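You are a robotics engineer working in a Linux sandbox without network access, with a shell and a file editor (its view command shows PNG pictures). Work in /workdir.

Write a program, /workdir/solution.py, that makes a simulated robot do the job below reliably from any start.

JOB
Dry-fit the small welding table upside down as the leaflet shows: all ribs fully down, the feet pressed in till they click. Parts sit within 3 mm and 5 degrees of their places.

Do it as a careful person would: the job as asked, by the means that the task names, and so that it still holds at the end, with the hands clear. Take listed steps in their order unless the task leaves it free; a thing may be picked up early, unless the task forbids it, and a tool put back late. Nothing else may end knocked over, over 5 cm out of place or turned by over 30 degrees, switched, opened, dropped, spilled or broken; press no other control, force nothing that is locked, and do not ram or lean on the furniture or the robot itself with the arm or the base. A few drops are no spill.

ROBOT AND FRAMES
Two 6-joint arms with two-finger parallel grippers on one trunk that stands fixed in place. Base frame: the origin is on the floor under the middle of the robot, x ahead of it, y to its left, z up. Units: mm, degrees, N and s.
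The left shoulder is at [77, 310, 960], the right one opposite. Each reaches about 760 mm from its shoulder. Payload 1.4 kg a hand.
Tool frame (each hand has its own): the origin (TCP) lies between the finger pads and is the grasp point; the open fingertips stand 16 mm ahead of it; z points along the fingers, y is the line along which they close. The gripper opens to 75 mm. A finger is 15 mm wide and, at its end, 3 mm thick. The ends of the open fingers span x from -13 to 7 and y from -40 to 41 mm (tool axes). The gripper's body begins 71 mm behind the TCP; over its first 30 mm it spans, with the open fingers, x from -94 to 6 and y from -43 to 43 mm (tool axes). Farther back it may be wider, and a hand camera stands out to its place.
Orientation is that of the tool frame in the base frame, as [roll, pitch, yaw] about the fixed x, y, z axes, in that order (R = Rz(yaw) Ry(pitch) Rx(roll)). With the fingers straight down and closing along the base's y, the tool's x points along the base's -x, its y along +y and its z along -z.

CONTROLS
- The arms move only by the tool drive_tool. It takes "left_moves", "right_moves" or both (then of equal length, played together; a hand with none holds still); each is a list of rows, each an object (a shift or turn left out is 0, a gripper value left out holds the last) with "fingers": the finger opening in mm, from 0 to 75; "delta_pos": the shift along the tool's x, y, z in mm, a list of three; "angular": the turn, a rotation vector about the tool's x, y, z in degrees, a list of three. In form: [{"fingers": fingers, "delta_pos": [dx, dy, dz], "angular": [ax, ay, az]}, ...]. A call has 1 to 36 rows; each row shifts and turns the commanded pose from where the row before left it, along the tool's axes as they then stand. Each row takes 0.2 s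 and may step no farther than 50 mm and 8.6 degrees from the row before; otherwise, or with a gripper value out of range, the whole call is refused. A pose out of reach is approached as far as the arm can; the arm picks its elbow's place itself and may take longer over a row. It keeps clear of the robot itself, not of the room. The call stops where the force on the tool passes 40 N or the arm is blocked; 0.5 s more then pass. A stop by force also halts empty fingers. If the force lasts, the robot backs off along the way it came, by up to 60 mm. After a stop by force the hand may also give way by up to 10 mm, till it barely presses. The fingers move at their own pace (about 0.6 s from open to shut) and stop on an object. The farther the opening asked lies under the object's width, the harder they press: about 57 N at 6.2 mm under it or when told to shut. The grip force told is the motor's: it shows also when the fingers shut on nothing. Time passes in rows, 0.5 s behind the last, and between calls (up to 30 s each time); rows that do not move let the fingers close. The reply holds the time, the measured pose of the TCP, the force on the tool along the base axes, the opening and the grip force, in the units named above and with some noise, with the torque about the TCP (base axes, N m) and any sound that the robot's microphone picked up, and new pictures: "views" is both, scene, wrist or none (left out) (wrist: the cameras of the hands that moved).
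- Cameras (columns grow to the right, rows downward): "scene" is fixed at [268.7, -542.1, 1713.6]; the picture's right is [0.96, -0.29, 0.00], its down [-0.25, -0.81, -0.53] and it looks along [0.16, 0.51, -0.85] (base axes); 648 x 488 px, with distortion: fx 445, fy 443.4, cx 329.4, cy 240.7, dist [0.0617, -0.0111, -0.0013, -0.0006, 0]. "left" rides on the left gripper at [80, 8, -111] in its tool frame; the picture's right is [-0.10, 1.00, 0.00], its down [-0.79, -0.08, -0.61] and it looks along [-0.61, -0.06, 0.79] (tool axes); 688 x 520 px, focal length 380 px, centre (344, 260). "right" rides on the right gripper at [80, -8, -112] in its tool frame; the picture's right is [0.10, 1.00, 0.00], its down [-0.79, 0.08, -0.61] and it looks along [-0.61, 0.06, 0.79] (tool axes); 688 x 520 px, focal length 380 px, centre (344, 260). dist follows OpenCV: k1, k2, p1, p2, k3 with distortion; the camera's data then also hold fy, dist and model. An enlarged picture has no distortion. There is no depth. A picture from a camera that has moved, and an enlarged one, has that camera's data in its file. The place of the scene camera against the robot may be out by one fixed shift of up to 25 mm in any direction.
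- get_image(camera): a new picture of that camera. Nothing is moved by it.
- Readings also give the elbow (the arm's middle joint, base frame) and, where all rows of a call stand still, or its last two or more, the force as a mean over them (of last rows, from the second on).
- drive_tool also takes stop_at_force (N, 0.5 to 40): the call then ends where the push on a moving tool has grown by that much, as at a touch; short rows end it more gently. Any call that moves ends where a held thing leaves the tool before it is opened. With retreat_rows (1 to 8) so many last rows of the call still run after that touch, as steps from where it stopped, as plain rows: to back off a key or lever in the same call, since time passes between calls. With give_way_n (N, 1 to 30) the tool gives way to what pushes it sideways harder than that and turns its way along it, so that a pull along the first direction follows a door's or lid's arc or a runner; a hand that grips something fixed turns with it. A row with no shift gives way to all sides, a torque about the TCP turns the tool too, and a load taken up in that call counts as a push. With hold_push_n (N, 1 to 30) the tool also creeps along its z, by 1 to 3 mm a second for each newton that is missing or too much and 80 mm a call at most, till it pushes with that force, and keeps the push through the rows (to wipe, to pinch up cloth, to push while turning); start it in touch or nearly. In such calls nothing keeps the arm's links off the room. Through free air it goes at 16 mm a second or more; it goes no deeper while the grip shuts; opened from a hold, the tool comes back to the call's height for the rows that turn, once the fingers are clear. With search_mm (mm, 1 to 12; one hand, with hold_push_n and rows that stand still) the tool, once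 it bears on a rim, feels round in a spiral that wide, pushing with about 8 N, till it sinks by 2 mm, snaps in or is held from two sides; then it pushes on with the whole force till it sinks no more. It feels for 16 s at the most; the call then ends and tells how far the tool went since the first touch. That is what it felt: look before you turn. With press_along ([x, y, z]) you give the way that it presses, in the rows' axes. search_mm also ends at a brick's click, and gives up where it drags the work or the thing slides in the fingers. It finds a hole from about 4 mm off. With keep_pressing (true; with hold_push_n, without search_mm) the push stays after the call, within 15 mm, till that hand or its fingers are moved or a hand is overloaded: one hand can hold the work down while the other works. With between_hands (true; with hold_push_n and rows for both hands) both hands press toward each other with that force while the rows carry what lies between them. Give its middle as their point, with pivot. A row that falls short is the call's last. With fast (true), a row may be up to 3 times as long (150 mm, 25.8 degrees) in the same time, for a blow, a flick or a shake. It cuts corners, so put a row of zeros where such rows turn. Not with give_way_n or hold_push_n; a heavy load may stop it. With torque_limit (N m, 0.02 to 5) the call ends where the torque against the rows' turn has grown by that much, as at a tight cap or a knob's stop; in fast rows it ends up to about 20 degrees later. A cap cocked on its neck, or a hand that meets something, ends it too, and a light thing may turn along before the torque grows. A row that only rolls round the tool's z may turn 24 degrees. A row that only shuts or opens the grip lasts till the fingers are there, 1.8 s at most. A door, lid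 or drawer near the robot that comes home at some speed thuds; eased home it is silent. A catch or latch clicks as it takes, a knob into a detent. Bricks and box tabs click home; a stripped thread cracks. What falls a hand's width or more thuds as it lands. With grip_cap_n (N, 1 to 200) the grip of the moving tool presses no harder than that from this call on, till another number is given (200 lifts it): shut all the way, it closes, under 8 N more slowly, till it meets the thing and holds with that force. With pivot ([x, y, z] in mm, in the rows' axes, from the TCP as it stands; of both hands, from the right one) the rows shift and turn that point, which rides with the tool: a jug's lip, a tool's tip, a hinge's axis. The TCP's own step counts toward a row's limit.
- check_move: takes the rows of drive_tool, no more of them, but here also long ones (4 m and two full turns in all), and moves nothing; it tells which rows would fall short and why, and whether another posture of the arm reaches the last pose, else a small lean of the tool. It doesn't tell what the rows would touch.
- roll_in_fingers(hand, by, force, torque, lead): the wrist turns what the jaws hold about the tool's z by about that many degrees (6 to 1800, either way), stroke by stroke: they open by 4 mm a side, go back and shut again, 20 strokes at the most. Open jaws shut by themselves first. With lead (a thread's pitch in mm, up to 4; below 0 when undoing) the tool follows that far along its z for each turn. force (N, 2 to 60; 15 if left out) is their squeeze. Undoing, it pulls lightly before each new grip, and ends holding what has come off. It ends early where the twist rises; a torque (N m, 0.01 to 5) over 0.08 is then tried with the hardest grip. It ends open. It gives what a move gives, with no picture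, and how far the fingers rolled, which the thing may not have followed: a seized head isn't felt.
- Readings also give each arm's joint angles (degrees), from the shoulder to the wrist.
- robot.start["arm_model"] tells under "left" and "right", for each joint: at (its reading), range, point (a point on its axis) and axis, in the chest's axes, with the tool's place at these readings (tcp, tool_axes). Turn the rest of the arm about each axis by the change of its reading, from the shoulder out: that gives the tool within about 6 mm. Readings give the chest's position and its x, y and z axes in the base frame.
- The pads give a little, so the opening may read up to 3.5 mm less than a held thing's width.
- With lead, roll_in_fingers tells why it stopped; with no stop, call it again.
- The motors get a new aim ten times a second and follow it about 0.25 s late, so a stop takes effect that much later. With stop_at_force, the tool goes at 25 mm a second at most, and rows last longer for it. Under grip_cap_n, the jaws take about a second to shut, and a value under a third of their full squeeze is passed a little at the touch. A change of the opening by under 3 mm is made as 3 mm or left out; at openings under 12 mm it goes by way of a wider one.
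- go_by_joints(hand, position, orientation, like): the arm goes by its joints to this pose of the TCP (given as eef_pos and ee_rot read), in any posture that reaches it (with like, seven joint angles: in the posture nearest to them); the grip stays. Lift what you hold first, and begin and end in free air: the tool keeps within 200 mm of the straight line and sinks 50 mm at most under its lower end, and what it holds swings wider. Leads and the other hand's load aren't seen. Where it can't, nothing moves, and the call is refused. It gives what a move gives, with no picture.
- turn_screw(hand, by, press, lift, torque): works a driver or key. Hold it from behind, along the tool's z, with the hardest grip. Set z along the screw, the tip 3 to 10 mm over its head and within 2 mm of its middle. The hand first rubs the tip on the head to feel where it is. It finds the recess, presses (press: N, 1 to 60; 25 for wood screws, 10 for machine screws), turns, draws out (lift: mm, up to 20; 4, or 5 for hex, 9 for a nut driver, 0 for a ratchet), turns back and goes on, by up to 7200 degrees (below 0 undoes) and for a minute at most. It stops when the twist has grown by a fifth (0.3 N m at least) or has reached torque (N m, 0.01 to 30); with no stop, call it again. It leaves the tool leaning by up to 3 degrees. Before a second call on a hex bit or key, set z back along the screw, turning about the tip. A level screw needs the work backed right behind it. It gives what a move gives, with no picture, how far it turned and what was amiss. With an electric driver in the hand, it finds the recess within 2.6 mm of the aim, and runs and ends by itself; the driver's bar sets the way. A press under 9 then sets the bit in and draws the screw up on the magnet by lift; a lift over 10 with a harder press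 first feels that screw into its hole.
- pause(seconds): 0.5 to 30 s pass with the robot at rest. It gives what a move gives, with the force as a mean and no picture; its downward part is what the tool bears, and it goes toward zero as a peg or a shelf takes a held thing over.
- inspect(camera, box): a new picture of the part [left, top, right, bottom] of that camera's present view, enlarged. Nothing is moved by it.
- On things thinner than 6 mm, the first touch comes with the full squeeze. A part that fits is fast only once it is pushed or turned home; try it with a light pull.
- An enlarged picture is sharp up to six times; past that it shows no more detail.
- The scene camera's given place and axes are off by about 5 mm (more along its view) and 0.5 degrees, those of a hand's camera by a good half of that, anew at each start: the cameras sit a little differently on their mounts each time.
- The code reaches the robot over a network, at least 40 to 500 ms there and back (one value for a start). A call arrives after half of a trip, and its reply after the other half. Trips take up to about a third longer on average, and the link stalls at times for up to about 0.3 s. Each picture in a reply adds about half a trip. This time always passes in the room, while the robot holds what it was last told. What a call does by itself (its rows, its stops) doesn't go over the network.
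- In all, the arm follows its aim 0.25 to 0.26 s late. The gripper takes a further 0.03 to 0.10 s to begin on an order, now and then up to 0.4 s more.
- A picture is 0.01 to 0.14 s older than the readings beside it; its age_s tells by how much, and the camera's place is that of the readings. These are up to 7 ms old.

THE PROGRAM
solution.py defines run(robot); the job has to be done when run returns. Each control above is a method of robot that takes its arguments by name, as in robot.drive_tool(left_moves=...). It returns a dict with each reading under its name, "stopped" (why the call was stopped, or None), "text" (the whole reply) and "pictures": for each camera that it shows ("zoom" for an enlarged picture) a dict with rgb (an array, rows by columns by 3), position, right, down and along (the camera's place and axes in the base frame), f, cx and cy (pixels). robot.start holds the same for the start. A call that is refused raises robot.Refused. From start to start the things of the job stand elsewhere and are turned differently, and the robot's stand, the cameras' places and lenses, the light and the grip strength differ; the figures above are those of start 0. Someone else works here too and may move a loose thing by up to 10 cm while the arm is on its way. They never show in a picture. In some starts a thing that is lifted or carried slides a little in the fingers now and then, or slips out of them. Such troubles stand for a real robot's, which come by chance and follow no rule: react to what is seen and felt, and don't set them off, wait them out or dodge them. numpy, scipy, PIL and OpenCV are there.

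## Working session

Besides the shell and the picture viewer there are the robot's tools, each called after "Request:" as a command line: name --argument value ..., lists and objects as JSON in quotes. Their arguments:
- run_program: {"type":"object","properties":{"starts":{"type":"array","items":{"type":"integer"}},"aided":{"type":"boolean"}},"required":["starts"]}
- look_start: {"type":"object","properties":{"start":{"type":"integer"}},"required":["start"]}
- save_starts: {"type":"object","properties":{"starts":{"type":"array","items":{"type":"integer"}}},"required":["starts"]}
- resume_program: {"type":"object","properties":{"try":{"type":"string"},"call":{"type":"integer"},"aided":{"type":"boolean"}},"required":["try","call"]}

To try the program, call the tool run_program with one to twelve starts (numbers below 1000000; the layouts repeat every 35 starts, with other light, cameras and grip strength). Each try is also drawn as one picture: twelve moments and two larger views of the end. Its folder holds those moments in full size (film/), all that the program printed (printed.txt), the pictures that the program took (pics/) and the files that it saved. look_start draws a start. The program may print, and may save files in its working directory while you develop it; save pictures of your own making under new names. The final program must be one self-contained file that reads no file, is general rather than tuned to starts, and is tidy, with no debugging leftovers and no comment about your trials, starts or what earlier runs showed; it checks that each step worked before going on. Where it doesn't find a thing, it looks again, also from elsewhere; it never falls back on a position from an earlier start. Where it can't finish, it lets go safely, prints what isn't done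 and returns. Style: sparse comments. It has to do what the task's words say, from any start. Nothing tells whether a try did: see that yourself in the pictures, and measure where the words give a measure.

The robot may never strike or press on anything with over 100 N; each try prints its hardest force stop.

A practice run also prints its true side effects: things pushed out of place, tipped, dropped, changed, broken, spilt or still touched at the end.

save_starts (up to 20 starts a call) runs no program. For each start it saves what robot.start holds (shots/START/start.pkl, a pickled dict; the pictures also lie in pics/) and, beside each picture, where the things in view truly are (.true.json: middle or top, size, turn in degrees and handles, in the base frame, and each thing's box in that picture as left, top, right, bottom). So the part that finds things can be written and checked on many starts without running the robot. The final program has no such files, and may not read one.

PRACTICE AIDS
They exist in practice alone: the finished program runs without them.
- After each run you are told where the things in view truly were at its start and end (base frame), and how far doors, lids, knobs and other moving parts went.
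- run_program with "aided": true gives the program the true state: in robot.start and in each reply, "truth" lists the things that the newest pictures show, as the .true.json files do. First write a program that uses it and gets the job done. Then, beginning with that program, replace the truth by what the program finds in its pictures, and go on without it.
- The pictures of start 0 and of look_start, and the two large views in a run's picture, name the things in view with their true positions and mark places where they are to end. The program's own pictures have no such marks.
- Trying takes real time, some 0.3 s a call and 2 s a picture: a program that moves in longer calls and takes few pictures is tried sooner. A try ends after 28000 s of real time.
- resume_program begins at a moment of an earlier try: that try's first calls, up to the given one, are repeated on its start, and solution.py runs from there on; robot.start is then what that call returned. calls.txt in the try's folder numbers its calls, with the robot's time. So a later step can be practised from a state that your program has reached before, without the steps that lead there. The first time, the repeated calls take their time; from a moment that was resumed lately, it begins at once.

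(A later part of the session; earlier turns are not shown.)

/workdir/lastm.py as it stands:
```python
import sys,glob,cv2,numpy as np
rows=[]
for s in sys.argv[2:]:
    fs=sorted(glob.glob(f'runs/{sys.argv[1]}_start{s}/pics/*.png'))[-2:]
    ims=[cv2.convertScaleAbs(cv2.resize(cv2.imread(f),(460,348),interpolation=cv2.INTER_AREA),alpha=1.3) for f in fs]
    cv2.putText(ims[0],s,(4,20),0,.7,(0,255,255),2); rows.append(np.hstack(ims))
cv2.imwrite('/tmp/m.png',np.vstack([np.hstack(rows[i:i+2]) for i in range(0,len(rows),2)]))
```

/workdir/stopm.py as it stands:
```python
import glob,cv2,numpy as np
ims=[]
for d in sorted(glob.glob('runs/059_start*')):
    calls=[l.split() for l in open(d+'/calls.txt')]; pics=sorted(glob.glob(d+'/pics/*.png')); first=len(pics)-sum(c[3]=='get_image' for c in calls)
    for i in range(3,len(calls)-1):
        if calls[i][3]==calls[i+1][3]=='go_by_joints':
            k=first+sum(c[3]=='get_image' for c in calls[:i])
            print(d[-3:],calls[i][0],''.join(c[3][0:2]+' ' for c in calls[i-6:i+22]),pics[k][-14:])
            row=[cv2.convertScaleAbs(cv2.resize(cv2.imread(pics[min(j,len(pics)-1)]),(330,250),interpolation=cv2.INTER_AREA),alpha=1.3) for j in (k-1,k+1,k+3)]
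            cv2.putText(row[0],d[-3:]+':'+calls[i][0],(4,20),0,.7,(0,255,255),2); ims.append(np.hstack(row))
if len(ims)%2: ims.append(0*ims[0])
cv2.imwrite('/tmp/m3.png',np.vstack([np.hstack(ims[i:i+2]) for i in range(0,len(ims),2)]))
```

Request:
run_program --starts '[152,153,154,155,157,158,159,160,161,162,181,183]'

```text
start 152: the program ran to its end; ended at 1832 s after 669 calls; force stops 0; side effects: none; picture: runs/060_start152/film.png
truly, at the start (base frame, mm): slotted table plate middle [524.0, 11.0, 743.0], turned -93.0 degrees; long tabbed rib middle [461.0, 336.0, 773.0], turned 2.0 degrees; long tabbed rib middle [462.0, 300.0, 773.0], turned 2.0 degrees; long tabbed rib middle [464.0, 264.0, 773.0], turned 2.0 degrees; long tabbed rib middle [465.0, 228.0, 773.0], turned 2.0 degrees; short cross rib middle [566.0, -250.0, 770.0], turned 4.0 degrees; short cross rib middle [569.0, -286.0, 770.0], turned 4.0 degrees; short cross rib middle [571.0, -322.0, 770.0], turned 4.0 degrees; short cross rib middle [574.0, -358.0, 770.0], turned 4.0 degrees; short cross rib middle [577.0, -393.0, 770.0], turned 4.0 degrees; short cross rib middle [580.0, -429.0, 770.0], turned 4.0 degrees; square tube leg middle [662.0, 389.0, 800.0], turned -130.0 degrees; square tube leg middle [563.0, 416.0, 800.0], turned -153.0 degrees; square tube leg middle [429.0, 409.0, 800.0], turned 25.0 degrees; square tube leg middle [350.0, 451.0, 800.0], turned 143.0 degrees; push-in foot middle [680.0, -154.0, 752.0], turned 112.0 degrees
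truly, at the end (base frame, mm): slotted table plate middle [481.0, 13.0, 743.0], turned -64.0 degrees; long tabbed rib middle [405.0, -25.0, 765.0], turned -64.0 degrees; long tabbed rib middle [437.0, -9.0, 765.0], turned -64.0 degrees; long tabbed rib middle [557.0, 50.0, 765.0], turned -64.0 degrees; long tabbed rib middle [525.0, 35.0, 765.0], turned -64.0 degrees; short cross rib middle [495.0, -17.0, 768.0], turned 26.0 degrees; short cross rib middle [466.0, 42.0, 768.0], turned 26.0 degrees; short cross rib middle [540.0, -109.0, 768.0], turned 26.0 degrees; short cross rib middle [524.0, -76.0, 768.0], turned 26.0 degrees; short cross rib middle [437.0, 102.0, 768.0], turned 26.0 degrees; short cross rib middle [421.0, 134.0, 768.0], turned 26.0 degrees; square tube leg middle [370.0, 88.0, 806.0], turned 117.0 degrees; square tube leg middle [593.0, -62.0, 806.0], turned 116.0 degrees; square tube leg middle [472.0, -122.0, 806.0], turned -64.0 degrees; square tube leg middle [489.0, 147.0, 806.0], turned 116.0 degrees; push-in foot middle [370.0, 88.0, 866.0], turned 117.0 degrees
The table is dry-fitted.

start 153: the program ran to its end; ended at 1552 s after 632 calls; force stops 0; side effects: none; picture: runs/060_start153/film.png
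truly, at the start (base frame, mm): slotted table plate middle [532.0, 115.0, 743.0], turned -88.0 degrees; long tabbed rib middle [501.0, 445.0, 773.0], turned -5.0 degrees; long tabbed rib middle [497.0, 409.0, 773.0], turned -5.0 degrees; long tabbed rib middle [494.0, 374.0, 773.0], turned -5.0 degrees; long tabbed rib middle [491.0, 338.0, 773.0], turned -5.0 degrees; short cross rib middle [577.0, -87.0, 770.0], turned -4.0 degrees; short cross rib middle [574.0, -123.0, 770.0], turned -4.0 degrees; short cross rib middle [572.0, -159.0, 770.0], turned -4.0 degrees; short cross rib middle [569.0, -195.0, 770.0], turned -4.0 degrees; short cross rib middle [566.0, -230.0, 770.0], turned -4.0 degrees; short cross rib middle [564.0, -266.0, 770.0], turned -4.0 degrees; square tube leg middle [378.0, 589.0, 800.0], turned 98.0 degrees; square tube leg middle [386.0, 183.0, 800.0], turned -112.0 degrees; square tube leg middle [709.0, 468.0, 800.0], turned 70.0 degrees; square tube leg middle [701.0, 295.0, 800.0], turned 133.0 degrees; push-in foot middle [361.0, -8.0, 752.0], turned -134.0 degrees
truly, at the end (base frame, mm): slotted table plate middle [447.0, 119.0, 743.0], turned -57.0 degrees; long tabbed rib middle [376.0, 72.0, 765.0], turned -57.0 degrees; long tabbed rib middle [406.0, 91.0, 765.0], turned -57.0 degrees; long tabbed rib middle [488.0, 146.0, 765.0], turned -57.0 degrees; long tabbed rib middle [518.0, 166.0, 765.0], turned -57.0 degrees; short cross rib middle [373.0, 231.0, 768.0], turned 33.0 degrees; short cross rib middle [392.0, 201.0, 768.0], turned 34.0 degrees; short cross rib middle [501.0, 36.0, 768.0], turned 34.0 degrees; short cross rib middle [521.0, 6.0, 768.0], turned 34.0 degrees; short cross rib middle [429.0, 146.0,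 768.0], turned 34.0 degrees; short cross rib middle [465.0, 91.0, 768.0], turned 34.0 degrees; square tube leg middle [567.0, 57.0, 806.0], turned 33.0 degrees; square tube leg middle [455.0, -16.0, 806.0], turned -56.0 degrees; square tube leg middle [327.0, 180.0, 806.0], turned 34.0 degrees; square tube leg middle [438.0, 253.0, 806.0], turned 34.0 degrees; push-in foot middle [567.0, 57.0, 866.0], turned -147.0 degrees
The table is dry-fitted.

start 154: the program ran to its end; ended at 1625 s after 625 calls; force stops 0; side effects: none; picture: runs/060_start154/film.png
truly, at the start (base frame, mm): slotted table plate middle [502.0, 6.0, 743.0], turned 95.0 degrees; long tabbed rib middle [479.0, 315.0, 773.0], turned -6.0 degrees; long tabbed rib middle [475.0, 279.0, 773.0], turned -6.0 degrees; long tabbed rib middle [471.0, 243.0, 773.0], turned -6.0 degrees; long tabbed rib middle [468.0, 207.0, 773.0], turned -6.0 degrees; short cross rib middle [483.0, -194.0, 770.0], turned 7.0 degrees; short cross rib middle [487.0, -229.0, 770.0], turned 7.0 degrees; short cross rib middle [492.0, -265.0, 770.0], turned 7.0 degrees; short cross rib middle [497.0, -301.0, 770.0], turned 7.0 degrees; short cross rib middle [501.0, -336.0, 770.0], turned 7.0 degrees; short cross rib middle [506.0, -372.0, 770.0], turned 7.0 degrees; square tube leg middle [662.0, 309.0, 800.0], turned -10.0 degrees; square tube leg middle [530.0, 414.0, 800.0], turned -24.0 degrees; square tube leg middle [340.0, 385.0, 800.0], turned 42.0 degrees; square tube leg middle [404.0, 406.0, 800.0], turned 171.0 degrees; push-in foot middle [348.0, -514.0, 752.0], turned 76.0 degrees
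truly, at the end (base frame, mm): slotted table plate middle [366.0, 4.0, 743.0], turned 94.0 degrees; long tabbed rib middle [450.0, 10.0, 765.0], turned -86.0 degrees; long tabbed rib middle [316.0, 1.0, 765.0], turned -86.0 degrees; long tabbed rib middle [415.0, 8.0, 765.0], turned -86.0 degrees; long tabbed rib middle [281.0, -2.0, 765.0], turned -86.0 degrees; short cross rib middle [363.0, 37.0, 768.0], turned 4.0 degrees; short cross rib middle [368.0, -29.0, 768.0], turned 4.0 degrees; short cross rib middle [375.0, -130.0, 768.0], turned 4.0 degrees; short cross rib middle [372.0, -95.0, 768.0], turned 4.0 degrees; short cross rib middle [358.0, 103.0, 768.0], turned 4.0 degrees; short cross rib middle [356.0, 139.0, 768.0], turned 4.0 degrees; square tube leg middle [290.0, 116.0, 806.0], turned -85.0 degrees; square tube leg middle [441.0, -108.0, 806.0], turned -86.0 degrees; square tube leg middle [424.0, 126.0, 806.0], turned 4.0 degrees; square tube leg middle [307.0, -117.0, 806.0], turned 94.0 degrees; push-in foot middle [424.0, 126.0, 866.0], turned -86.0 degrees
The table is dry-fitted.

start 155: the program ran to its end; ended at 1496 s after 596 calls; force stops 0; side effects: none; picture: runs/060_start155/film.png
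truly, at the start (base frame, mm): slotted table plate middle [366.0, -43.0, 743.0], turned 177.0 degrees; long tabbed rib middle [405.0, 251.0, 773.0], turned 3.0 degrees; long tabbed rib middle [407.0, 215.0, 773.0], turned 3.0 degrees; long tabbed rib middle [409.0, 179.0, 773.0], turned 3.0 degrees; long tabbed rib middle [410.0, 143.0, 773.0], turned 3.0 degrees; short cross rib middle [443.0, -226.0, 770.0], turned 10.0 degrees; short cross rib middle [449.0, -262.0, 770.0], turned 10.0 degrees; short cross rib middle [455.0, -297.0, 770.0], turned 10.0 degrees; short cross rib middle [462.0, -333.0, 770.0], turned 10.0 degrees; short cross rib middle [468.0, -368.0, 770.0], turned 10.0 degrees; short cross rib middle [474.0, -404.0, 770.0], turned 10.0 degrees; square tube leg middle [403.0, 424.0, 800.0], turned 105.0 degrees; square tube leg middle [220.0, 361.0, 800.0], turned -55.0 degrees; square tube leg middle [479.0, 355.0, 800.0], turned 28.0 degrees; square tube leg middle [528.0, 492.0, 800.0], turned -121.0 degrees; push-in foot middle [209.0, 164.0, 752.0], turned 152.0 degrees
truly, at the end (base frame, mm): slotted table plate middle [365.0, -43.0, 743.0], turned 177.0 degrees; long tabbed rib middle [368.0, 42.0, 765.0], turned -3.0 degrees; long tabbed rib middle [367.0, 6.0, 765.0], turned -3.0 degrees; long tabbed rib middle [362.0, -92.0, 765.0], turned -3.0 degrees; long tabbed rib middle [361.0, -128.0, 765.0], turned -3.0 degrees; short cross rib middle [397.0, -45.0, 768.0], turned 87.0 degrees; short cross rib middle [331.0, -42.0, 768.0], turned 87.0 degrees; short cross rib middle [500.0, -49.0, 768.0], turned 87.0 degrees; short cross rib middle [464.0, -48.0, 768.0], turned 87.0 degrees; short cross rib middle [266.0, -39.0, 768.0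], turned 87.0 degrees; short cross rib middle [230.0, -37.0, 768.0], turned 87.0 degrees; square tube leg middle [485.0, 18.0, 806.0], turned 87.0 degrees; square tube leg middle [251.0, 29.0, 806.0], turned -93.0 degrees; square tube leg middle [479.0, -116.0, 806.0], turned -3.0 degrees; square tube leg middle [245.0, -105.0, 806.0], turned 87.0 degrees; push-in foot middle [245.0, -105.0, 866.0], turned -3.0 degrees
The table is dry-fitted.

start 157: the program ran to its end; ended at 2025 s after 729 calls; force stops 0; side effects: none; picture: runs/060_start157/film.png
truly, at the start (base frame, mm): slotted table plate middle [499.0, -51.0, 743.0], turned -90.0 degrees; long tabbed rib middle [362.0, 264.0, 773.0], turned 13.0 degrees; long tabbed rib middle [370.0, 229.0, 773.0], turned 13.0 degrees; long tabbed rib middle [378.0, 194.0, 773.0], turned 13.0 degrees; long tabbed rib middle [386.0, 159.0, 773.0], turned 13.0 degrees; short cross rib middle [539.0, -243.0, 770.0], turned 2.0 degrees; short cross rib middle [540.0, -279.0, 770.0], turned 2.0 degrees; short cross rib middle [542.0, -315.0, 770.0], turned 2.0 degrees; short cross rib middle [543.0, -351.0, 770.0], turned 2.0 degrees; short cross rib middle [544.0, -387.0, 770.0], turned 2.0 degrees; short cross rib middle [545.0, -423.0, 770.0], turned 2.0 degrees; square tube leg middle [331.0, 335.0, 800.0], turned 97.0 degrees; square tube leg middle [611.0, 354.0, 800.0], turned 30.0 degrees; square tube leg middle [586.0, 174.0, 800.0], turned 108.0 degrees; square tube leg middle [444.0, 399.0, 800.0], turned -169.0 degrees; push-in foot middle [349.0, -463.0, 752.0], turned 10.0 degrees
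truly, at the end (base frame, mm): slotted table plate middle [354.0, -50.0, 743.0], turned -91.0 degrees; long tabbed rib middle [268.0, -49.0, 765.0], turned 89.0 degrees; long tabbed rib middle [304.0, -50.0, 765.0], turned -91.0 degrees; long tabbed rib middle [438.0, -51.0, 765.0], turned -91.0 degrees; long tabbed rib middle [403.0, -51.0, 765.0], turned -91.0 degrees; short cross rib middle [353.0, -83.0, 768.0], turned -1.0 degrees; short cross rib middle [354.0, -17.0, 768.0], turned -1.0 degrees; short cross rib middle [355.0, 85.0, 768.0], turned -1.0 degrees; short cross rib middle [354.0, 49.0, 768.0], turned -1.0 degrees; short cross rib middle [352.0, -149.0, 768.0], turned -1.0 degrees; short cross rib middle [351.0, -185.0, 768.0], turned -1.0 degrees; square tube leg middle [422.0, 66.0, 806.0], turned 89.0 degrees; square tube leg middle [284.0, -166.0, 806.0], turned 89.0 degrees; square tube leg middle [288.0, 68.0, 806.0], turned -1.0 degrees; square tube leg middle [419.0, -169.0, 806.0], turned 89.0 degrees; push-in foot middle [422.0, 66.0, 866.0], turned 179.0 degrees
The table is dry-fitted.

start 158: the program ran to its end; ended at 1588 s after 617 calls; force stops 0; side effects: none; picture: runs/060_start158/film.png
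truly, at the start (base frame, mm): slotted table plate middle [481.0, -38.0, 743.0], turned 10.0 degrees; long tabbed rib middle [489.0, 347.0, 773.0], turned 3.0 degrees; long tabbed rib middle [492.0, 311.0, 773.0], turned 3.0 degrees; long tabbed rib middle [494.0, 275.0, 773.0], turned 3.0 degrees; long tabbed rib middle [496.0, 239.0, 773.0], turned 3.0 degrees; short cross rib middle [515.0, -205.0, 770.0], turned 1.0 degrees; short cross rib middle [515.0, -241.0, 770.0], turned 1.0 degrees; short cross rib middle [516.0, -277.0, 770.0], turned 1.0 degrees; short cross rib middle [517.0, -313.0, 770.0], turned 1.0 degrees; short cross rib middle [517.0, -349.0, 770.0], turned 1.0 degrees; short cross rib middle [518.0, -385.0, 770.0], turned 1.0 degrees; square tube leg middle [594.0, 155.0, 800.0], turned 25.0 degrees; square tube leg middle [539.0, 425.0, 800.0], turned 158.0 degrees; square tube leg middle [269.0, 258.0, 800.0], turned 172.0 degrees; square tube leg middle [394.0, 480.0, 800.0], turned -154.0 degrees; push-in foot middle [648.0, -264.0, 752.0], turned -101.0 degrees
truly, at the end (base frame, mm): slotted table plate middle [376.0, -34.0, 743.0], turned 11.0 degrees; long tabbed rib middle [391.0, -118.0, 765.0], turned 11.0 degrees; long tabbed rib middle [385.0, -83.0, 765.0], turned 11.0 degrees; long tabbed rib middle [367.0, 14.0, 765.0], turned 11.0 degrees; long tabbed rib middle [360.0, 49.0, 765.0], turned 11.0 degrees; short cross rib middle [473.0, -16.0, 768.0], turned 101.0 degrees; short cross rib middle [509.0, -9.0, 768.0], turned 101.0 degrees; short cross rib middle [343.0, -41.0, 768.0], turned 101.0 degrees; short cross rib middle [408.0, -28.0, 768.0], turned 101.0 degrees; short cross rib middle [279.0, -53.0, 768.0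], turned 101.0 degrees; short cross rib middle [243.0, -60.0, 768.0], turned 101.0 degrees; square tube leg middle [249.0, 10.0, 806.0], turned -79.0 degrees; square tube leg middle [273.0, -122.0, 806.0], turned 101.0 degrees; square tube leg middle [503.0, -79.0, 806.0], turned 101.0 degrees; square tube leg middle [478.0, 53.0, 806.0], turned -169.0 degrees; push-in foot middle [249.0, 10.0, 866.0], turned 11.0 degrees
The table is dry-fitted.

start 159: the program ran to its end; ended at 1598 s after 623 calls; force stops 0; side effects: none; picture: runs/060_start159/film.png
truly, at the start (base frame, mm): slotted table plate middle [478.0, -110.0, 743.0], turned 176.0 degrees; long tabbed rib middle [421.0, 297.0, 773.0], turned 8.0 degrees; long tabbed rib middle [426.0, 262.0, 773.0], turned 8.0 degrees; long tabbed rib middle [431.0, 226.0, 773.0], turned 8.0 degrees; long tabbed rib middle [436.0, 190.0, 773.0], turned 8.0 degrees; short cross rib middle [499.0, -256.0, 770.0], turned -2.0 degrees; short cross rib middle [498.0, -292.0, 770.0], turned -2.0 degrees; short cross rib middle [497.0, -328.0, 770.0], turned -2.0 degrees; short cross rib middle [496.0, -364.0, 770.0], turned -2.0 degrees; short cross rib middle [495.0, -400.0, 770.0], turned -2.0 degrees; short cross rib middle [494.0, -436.0, 770.0], turned -2.0 degrees; square tube leg middle [474.0, 364.0, 800.0], turned 120.0 degrees; square tube leg middle [560.0, 387.0, 800.0], turned 53.0 degrees; square tube leg middle [624.0, 104.0, 800.0], turned 1.0 degrees; square tube leg middle [483.0, 97.0, 800.0], turned -106.0 degrees; push-in foot middle [283.0, -59.0, 752.0], turned -175.0 degrees
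truly, at the end (base frame, mm): slotted table plate middle [375.0, -50.0, 743.0], turned 175.0 degrees; long tabbed rib middle [368.0, -135.0, 765.0], turned -5.0 degrees; long tabbed rib middle [382.0, 34.0, 765.0], turned -5.0 degrees; long tabbed rib middle [379.0, -1.0, 765.0], turned -5.0 degrees; long tabbed rib middle [371.0, -99.0, 765.0], turned -5.0 degrees; short cross rib middle [408.0, -53.0, 768.0], turned 85.0 degrees; short cross rib middle [342.0, -48.0, 768.0], turned 85.0 degrees; short cross rib middle [277.0, -42.0, 768.0], turned 85.0 degrees; short cross rib middle [240.0, -40.0, 768.0], turned 85.0 degrees; short cross rib middle [510.0, -62.0, 768.0], turned 85.0 degrees; short cross rib middle [474.0, -59.0, 768.0], turned 85.0 degrees; square tube leg middle [497.0, 7.0, 806.0], turned 85.0 degrees; square tube leg middle [264.0, 26.0, 806.0], turned -95.0 degrees; square tube leg middle [253.0, -108.0, 806.0], turned -5.0 degrees; square tube leg middle [486.0, -127.0, 806.0], turned 175.0 degrees; push-in foot middle [264.0, 26.0, 866.0], turned 175.0 degrees
The table is dry-fitted.

start 160: the program ran to its end; ended at 1627 s after 606 calls; force stops 0; side effects: none; picture: runs/060_start160/film.png
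truly, at the start (base frame, mm): slotted table plate middle [472.0, -63.0, 743.0], turned 93.0 degrees; long tabbed rib middle [480.0, 244.0, 773.0], turned -1.0 degrees; long tabbed rib middle [479.0, 208.0, 773.0], turned -1.0 degrees; long tabbed rib middle [478.0, 172.0, 773.0], turned -1.0 degrees; long tabbed rib middle [478.0, 136.0, 773.0], turned -1.0 degrees; short cross rib middle [499.0, -311.0, 770.0], turned 0.0 degrees; short cross rib middle [499.0, -347.0, 770.0], turned 0.0 degrees; short cross rib middle [499.0, -383.0, 770.0], turned 0.0 degrees; short cross rib middle [498.0, -419.0, 770.0], turned 0.0 degrees; short cross rib middle [498.0, -455.0, 770.0], turned 0.0 degrees; short cross rib middle [498.0, -491.0, 770.0], turned 0.0 degrees; square tube leg middle [559.0, 306.0, 800.0], turned -58.0 degrees; square tube leg middle [630.0, 340.0, 800.0], turned -74.0 degrees; square tube leg middle [296.0, 216.0, 800.0], turned 68.0 degrees; square tube leg middle [533.0, 424.0, 800.0], turned -15.0 degrees; push-in foot middle [378.0, -272.0, 752.0], turned -125.0 degrees
truly, at the end (base frame, mm): slotted table plate middle [469.0, -63.0, 743.0], turned 93.0 degrees; long tabbed rib middle [419.0, -66.0, 765.0], turned -87.0 degrees; long tabbed rib middle [384.0, -67.0, 765.0], turned -87.0 degrees; long tabbed rib middle [518.0, -61.0, 765.0], turned -87.0 degrees; long tabbed rib middle [553.0, -59.0, 765.0], turned -87.0 degrees; short cross rib middle [470.0, -96.0, 768.0], turned 3.0 degrees; short cross rib middle [467.0, -30.0, 768.0], turned 3.0 degrees; short cross rib middle [475.0, -198.0, 768.0], turned 3.0 degrees; short cross rib middle [473.0, -162.0, 768.0], turned 3.0 degrees; short cross rib middle [463.0, 36.0, 768.0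], turned 3.0 degrees; short cross rib middle [462.0, 72.0, 768.0], turned 3.0 degrees; square tube leg middle [407.0, -184.0, 806.0], turned -178.0 degrees; square tube leg middle [396.0, 51.0, 806.0], turned -87.0 degrees; square tube leg middle [541.0, -177.0, 806.0], turned 3.0 degrees; square tube leg middle [530.0, 57.0, 806.0], turned 3.0 degrees; push-in foot middle [541.0, -177.0, 866.0], turned -87.0 degrees
The table is dry-fitted.

start 161: the program ran to its end; ended at 1455 s after 600 calls; force stops 0; side effects: none; picture: runs/060_start161/film.png
truly, at the start (base frame, mm): slotted table plate middle [464.0, -67.0, 743.0], turned 3.0 degrees; long tabbed rib middle [432.0, 210.0, 773.0], turned -13.0 degrees; long tabbed rib middle [423.0, 175.0, 773.0], turned -13.0 degrees; long tabbed rib middle [415.0, 140.0, 773.0], turned -13.0 degrees; long tabbed rib middle [407.0, 105.0, 773.0], turned -13.0 degrees; short cross rib middle [529.0, -290.0, 770.0], turned 7.0 degrees; short cross rib middle [534.0, -326.0, 770.0], turned 7.0 degrees; short cross rib middle [538.0, -361.0, 770.0], turned 7.0 degrees; short cross rib middle [543.0, -397.0, 770.0], turned 7.0 degrees; short cross rib middle [547.0, -433.0, 770.0], turned 7.0 degrees; short cross rib middle [552.0, -469.0, 770.0], turned 7.0 degrees; square tube leg middle [469.0, 286.0, 800.0], turned 20.0 degrees; square tube leg middle [537.0, 443.0, 800.0], turned 3.0 degrees; square tube leg middle [593.0, 414.0, 800.0], turned -54.0 degrees; square tube leg middle [291.0, 363.0, 800.0], turned -45.0 degrees; push-in foot middle [527.0, -213.0, 752.0], turned -8.0 degrees
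truly, at the end (base frame, mm): slotted table plate middle [385.0, -42.0, 743.0], turned -12.0 degrees; long tabbed rib middle [403.0, 41.0, 765.0], turned -12.0 degrees; long tabbed rib middle [395.0, 6.0, 765.0], turned -12.0 degrees; long tabbed rib middle [374.0, -90.0, 765.0], turned -12.0 degrees; long tabbed rib middle [367.0, -125.0, 765.0], turned -12.0 degrees; short cross rib middle [417.0, -49.0, 768.0], turned 78.0 degrees; short cross rib middle [352.0, -35.0, 768.0], turned 78.0 degrees; short cross rib middle [517.0, -71.0, 768.0], turned 78.0 degrees; short cross rib middle [482.0, -63.0, 768.0], turned 78.0 degrees; short cross rib middle [288.0, -21.0, 768.0], turned 78.0 degrees; short cross rib middle [253.0, -13.0, 768.0], turned 78.0 degrees; square tube leg middle [513.0, -1.0, 806.0], turned -12.0 degrees; square tube leg middle [485.0, -132.0, 806.0], turned -12.0 degrees; square tube leg middle [256.0, -82.0, 806.0], turned 168.0 degrees; square tube leg middle [284.0, 49.0, 806.0], turned -12.0 degrees; push-in foot middle [256.0, -82.0, 866.0], turned 78.0 degrees
The table is dry-fitted.

start 162: the program ran to its end; ended at 1831 s after 675 calls; force stops 0; side effects: none; picture: runs/060_start162/film.png
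truly, at the start (base frame, mm): slotted table plate middle [457.0, -70.0, 743.0], turned -159.0 degrees; long tabbed rib middle [454.0, 265.0, 773.0], turned -2.0 degrees; long tabbed rib middle [453.0, 229.0, 773.0], turned -2.0 degrees; long tabbed rib middle [452.0, 193.0, 773.0], turned -2.0 degrees; long tabbed rib middle [451.0, 157.0, 773.0], turned -2.0 degrees; short cross rib middle [571.0, -277.0, 770.0], turned 3.0 degrees; short cross rib middle [573.0, -313.0, 770.0], turned 3.0 degrees; short cross rib middle [574.0, -349.0, 770.0], turned 3.0 degrees; short cross rib middle [576.0, -385.0, 770.0], turned 3.0 degrees; short cross rib middle [578.0, -421.0, 770.0], turned 3.0 degrees; short cross rib middle [580.0, -457.0, 770.0], turned 3.0 degrees; square tube leg middle [452.0, 323.0, 800.0], turned -110.0 degrees; square tube leg middle [347.0, 388.0, 800.0], turned 98.0 degrees; square tube leg middle [265.0, 204.0, 800.0], turned 122.0 degrees; square tube leg middle [653.0, 271.0, 800.0], turned 132.0 degrees; push-in foot middle [323.0, -375.0, 752.0], turned 121.0 degrees
truly, at the end (base frame, mm): slotted table plate middle [369.0, -13.0, 743.0], turned 170.0 degrees; long tabbed rib middle [355.0, -97.0, 765.0], turned -9.0 degrees; long tabbed rib middle [383.0, 70.0, 765.0], turned -9.0 degrees; long tabbed rib middle [377.0, 35.0, 765.0], turned -9.0 degrees; long tabbed rib middle [361.0, -62.0, 765.0], turned -10.0 degrees; short cross rib middle [401.0, -19.0, 768.0], turned 80.0 degrees; short cross rib middle [336.0, -8.0, 768.0], turned 80.0 degrees; short cross rib middle [502.0, -36.0, 768.0], turned 81.0 degrees; short cross rib middle [466.0, -30.0, 768.0], turned 80.0 degrees; short cross rib middle [271.0, 3.0, 768.0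], turned 80.0 degrees; short cross rib middle [235.0, 8.0, 768.0], turned 80.0 degrees; square tube leg middle [264.0, 72.0, 806.0], turned -99.0 degrees; square tube leg middle [495.0, 33.0, 806.0], turned 80.0 degrees; square tube leg middle [473.0, -99.0, 806.0], turned 80.0 degrees; square tube leg middle [242.0, -60.0, 806.0], turned -10.0 degrees; push-in foot middle [242.0, -60.0, 866.0], turned 170.0 degrees
The table is dry-fitted.

start 181: the program ran to its end; ended at 2163 s after 804 calls; force stops 0; side effects: none; picture: runs/060_start181/film.png
truly, at the start (base frame, mm): slotted table plate middle [567.0, 2.0, 743.0], turned -94.0 degrees; long tabbed rib middle [547.0, 316.0, 773.0], turned -2.0 degrees; long tabbed rib middle [546.0, 281.0, 773.0], turned -2.0 degrees; long tabbed rib middle [545.0, 245.0, 773.0], turned -2.0 degrees; long tabbed rib middle [544.0, 209.0, 773.0], turned -2.0 degrees; short cross rib middle [551.0, -197.0, 770.0], turned 3.0 degrees; short cross rib middle [553.0, -233.0, 770.0], turned 3.0 degrees; short cross rib middle [555.0, -269.0, 770.0], turned 3.0 degrees; short cross rib middle [557.0, -305.0, 770.0], turned 3.0 degrees; short cross rib middle [558.0, -341.0, 770.0], turned 3.0 degrees; short cross rib middle [560.0, -377.0, 770.0], turned 3.0 degrees; square tube leg middle [399.0, 98.0, 800.0], turned -36.0 degrees; square tube leg middle [533.0, 371.0, 800.0], turned -53.0 degrees; square tube leg middle [502.0, 558.0, 800.0], turned -23.0 degrees; square tube leg middle [790.0, 236.0, 800.0], turned -150.0 degrees; push-in foot middle [510.0, -487.0, 752.0], turned -57.0 degrees
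truly, at the end (base frame, mm): slotted table plate middle [421.0, -4.0, 743.0], turned -94.0 degrees; long tabbed rib middle [336.0, 2.0, 765.0], turned -94.0 degrees; long tabbed rib middle [505.0, -10.0, 765.0], turned -94.0 degrees; long tabbed rib middle [470.0, -7.0, 765.0], turned -94.0 degrees; long tabbed rib middle [371.0, 0.0, 765.0], turned -94.0 degrees; short cross rib middle [427.0, 95.0, 768.0], turned -4.0 degrees; short cross rib middle [430.0, 131.0, 768.0], turned -4.0 degrees; short cross rib middle [423.0, 29.0, 768.0], turned -4.0 degrees; short cross rib middle [418.0, -37.0, 768.0], turned -4.0 degrees; short cross rib middle [413.0, -102.0, 768.0], turned -4.0 degrees; short cross rib middle [411.0, -139.0, 768.0], turned -4.0 degrees; square tube leg middle [496.0, 108.0, 806.0], turned -4.0 degrees; square tube leg middle [479.0, -126.0, 806.0], turned -94.0 degrees; square tube leg middle [362.0, 118.0, 806.0], turned -94.0 degrees; square tube leg middle [346.0, -116.0, 806.0], turned 176.0 degrees; push-in foot middle [362.0, 118.0, 866.0], turned 86.0 degrees
The table is dry-fitted.

start 183: the program ran to its end; ended at 1606 s after 602 calls; force stops 0; side effects: none; picture: runs/060_start183/film.png
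truly, at the start (base frame, mm): slotted table plate middle [436.0, -41.0, 743.0], turned 18.0 degrees; long tabbed rib middle [386.0, 296.0, 773.0], turned 3.0 degrees; long tabbed rib middle [388.0, 260.0, 773.0], turned 3.0 degrees; long tabbed rib middle [390.0, 224.0, 773.0], turned 3.0 degrees; long tabbed rib middle [392.0, 188.0, 773.0], turned 3.0 degrees; short cross rib middle [384.0, -252.0, 770.0], turned 36.0 degrees; short cross rib middle [405.0, -282.0, 770.0], turned 36.0 degrees; short cross rib middle [426.0, -311.0, 770.0], turned 36.0 degrees; short cross rib middle [447.0, -340.0, 770.0], turned 36.0 degrees; short cross rib middle [468.0, -369.0, 770.0], turned 36.0 degrees; short cross rib middle [489.0, -398.0, 770.0], turned 36.0 degrees; square tube leg middle [461.0, 367.0, 800.0], turned 104.0 degrees; square tube leg middle [376.0, 421.0, 800.0], turned -174.0 degrees; square tube leg middle [257.0, 135.0, 800.0], turned 40.0 degrees; square tube leg middle [361.0, 358.0, 800.0], turned 56.0 degrees; push-in foot middle [205.0, -472.0, 752.0], turned -93.0 degrees
truly, at the end (base frame, mm): slotted table plate middle [380.0, -11.0, 743.0], turned 3.0 degrees; long tabbed rib middle [375.0, 74.0, 765.0], turned 4.0 degrees; long tabbed rib middle [385.0, -96.0, 765.0], turned 4.0 degrees; long tabbed rib middle [383.0, -60.0, 765.0], turned 4.0 degrees; long tabbed rib middle [377.0, 38.0, 765.0], turned 4.0 degrees; short cross rib middle [413.0, -9.0, 768.0], turned 93.0 degrees; short cross rib middle [347.0, -13.0, 768.0], turned 93.0 degrees; short cross rib middle [479.0, -5.0, 768.0], turned 93.0 degrees; short cross rib middle [281.0, -17.0, 768.0], turned 93.0 degrees; short cross rib middle [515.0, -3.0, 768.0], turned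 93.0 degrees; short cross rib middle [245.0, -20.0, 768.0], turned 94.0 degrees; square tube leg middle [259.0, 49.0, 806.0], turned 3.0 degrees; square tube leg middle [268.0, -85.0, 806.0], turned 93.0 degrees; square tube leg middle [501.0, -71.0, 806.0], turned 3.0 degrees; square tube leg middle [494.0, 63.0, 806.0], turned 3.0 degrees; push-in foot middle [259.0, 49.0, 866.0], turned 3.0 degrees
The table is dry-fitted.
```

```bash
cd /workdir && python lastm.py 060 152 153 154 155 157 158; cp /tmp/m.png /tmp/m1.png; python lastm.py 060 159 160 161 162 181 183; cp /tmp/m.png /tmp/m2.png; sed -i 's/059_start/060_start/' stopm.py; python stopm.py; cmp solution.py runs/060_start181/solution.py && echo same
python - <<'E'
import numpy as np
# legs and outer ribs of the truth lists, against the plate
D={152:((481,13,-64),[(370,88),(593,-62),(472,-122),(489,147)]),153:((447,119,-57),[(567,57),(455,-16),(327,180),(438,253)]),
154:((366,4,94),[(290,116),(441,-108),(424,126),(307,-117)]),155:((365,-43,177),[(485,18),(251,29),(479,-116),(245,-105)]),
157:((354,-50,-91),[(422,66),(284,-166),(288,68),(419,-169)]),158:((376,-34,11),[(249,10),(273,-122),(503,-79),(478,53)]),
159:((375,-50,175),[(497,7),(264,26),(253,-108),(486,-127)]),160:((469,-63,93),[(407,-184),(396,51),(541,-177),(530,57)]),
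161:((385,-42,-12),[(513,-1),(485,-132),(256,-82),(284,49)]),162:((369,-13,170),[(264,72),(495,33),(473,-99),(242,-60)]),
181:((421,-4,-94),[(496,108),(479,-126),(362,118),(346,-116)]),183:((380,-11,3),[(259,49),(268,-85),(501,-71),(494,63)])}
for s,((x,y,a),L) in D.items():
    c,n=np.cos(np.radians(a)),np.sin(np.radians(a)); P=(np.array(L)-(x,y))@np.array([[c,-n],[n,c]])
    print(s,np.linalg.norm(np.abs(P)-(117.1,67.1),axis=1).round(1))
E
```

```text
152 555 dr ge ge dr dr dr go go dr dr dr ge ge dr dr ge dr dr dr dr dr dr ge ge ge ge dr ge  /618_right.png
152 659 ge ge dr dr dr dr go go dr dr dr ge ge dr dr dr dr  /725_right.png
153 503 ge ge dr dr dr dr go go dr dr dr ge ge dr dr ge dr dr dr dr dr dr ge ge ge ge dr ge  s/563_left.png
157 170 ge dr dr dr dr dr go go dr dr ge dr ge dr ge dr ge dr ge dr ge dr ge dr dr dr dr ge  s/209_left.png
157 505 ge dr dr dr dr dr go go dr dr dr ge dr ge dr ge dr ge dr ge dr ge dr dr ge dr dr dr  s/565_left.png
158 538 dr dr dr dr dr dr go go dr dr dr ge ge dr dr ge dr dr dr dr dr dr dr ge ge ge ge dr  /600_right.png
160 514 dr ge ge dr dr dr go go dr dr dr ge ge dr dr ge dr dr dr dr dr dr dr go go dr dr dr  /577_right.png
160 531 dr dr dr dr dr dr go go dr dr dr ge dr dr dr dr dr dr ge ge ge ge dr ge ge dr dr dr  /595_right.png
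181 680 ge ge dr dr dr dr go go dr dr dr ge ge dr dr ge dr dr dr dr dr dr ge ge ge ge dr ge  /748_right.png
183 525 dr ge ge dr dr dr go go dr dr dr ge ge dr dr dr ge dr dr dr dr dr dr dr ge ge ge ge  s/586_left.png
same
152 [1.1 0.9 0.3 1.2]
153 [0.3 0.6 0.7 1.7]
154 [0.9 0.2 0.9 0.5]
155 [0.5 1.3 0.6 1.2]
157 [1.1 0.9 1.  0.7]
158 [0.9 0.9 1.7 1.2]
159 [0.6 1.1 1.5 0.2]
160 [1.2 0.6 1.3 0.5]
161 [0.6 0.6 1.4 1.1]
162 [1.9 1.  0.5 1.3]
181 [0.2 0.9 0.6 0.2]
183 [1.  1.7 1.  1. ]
```

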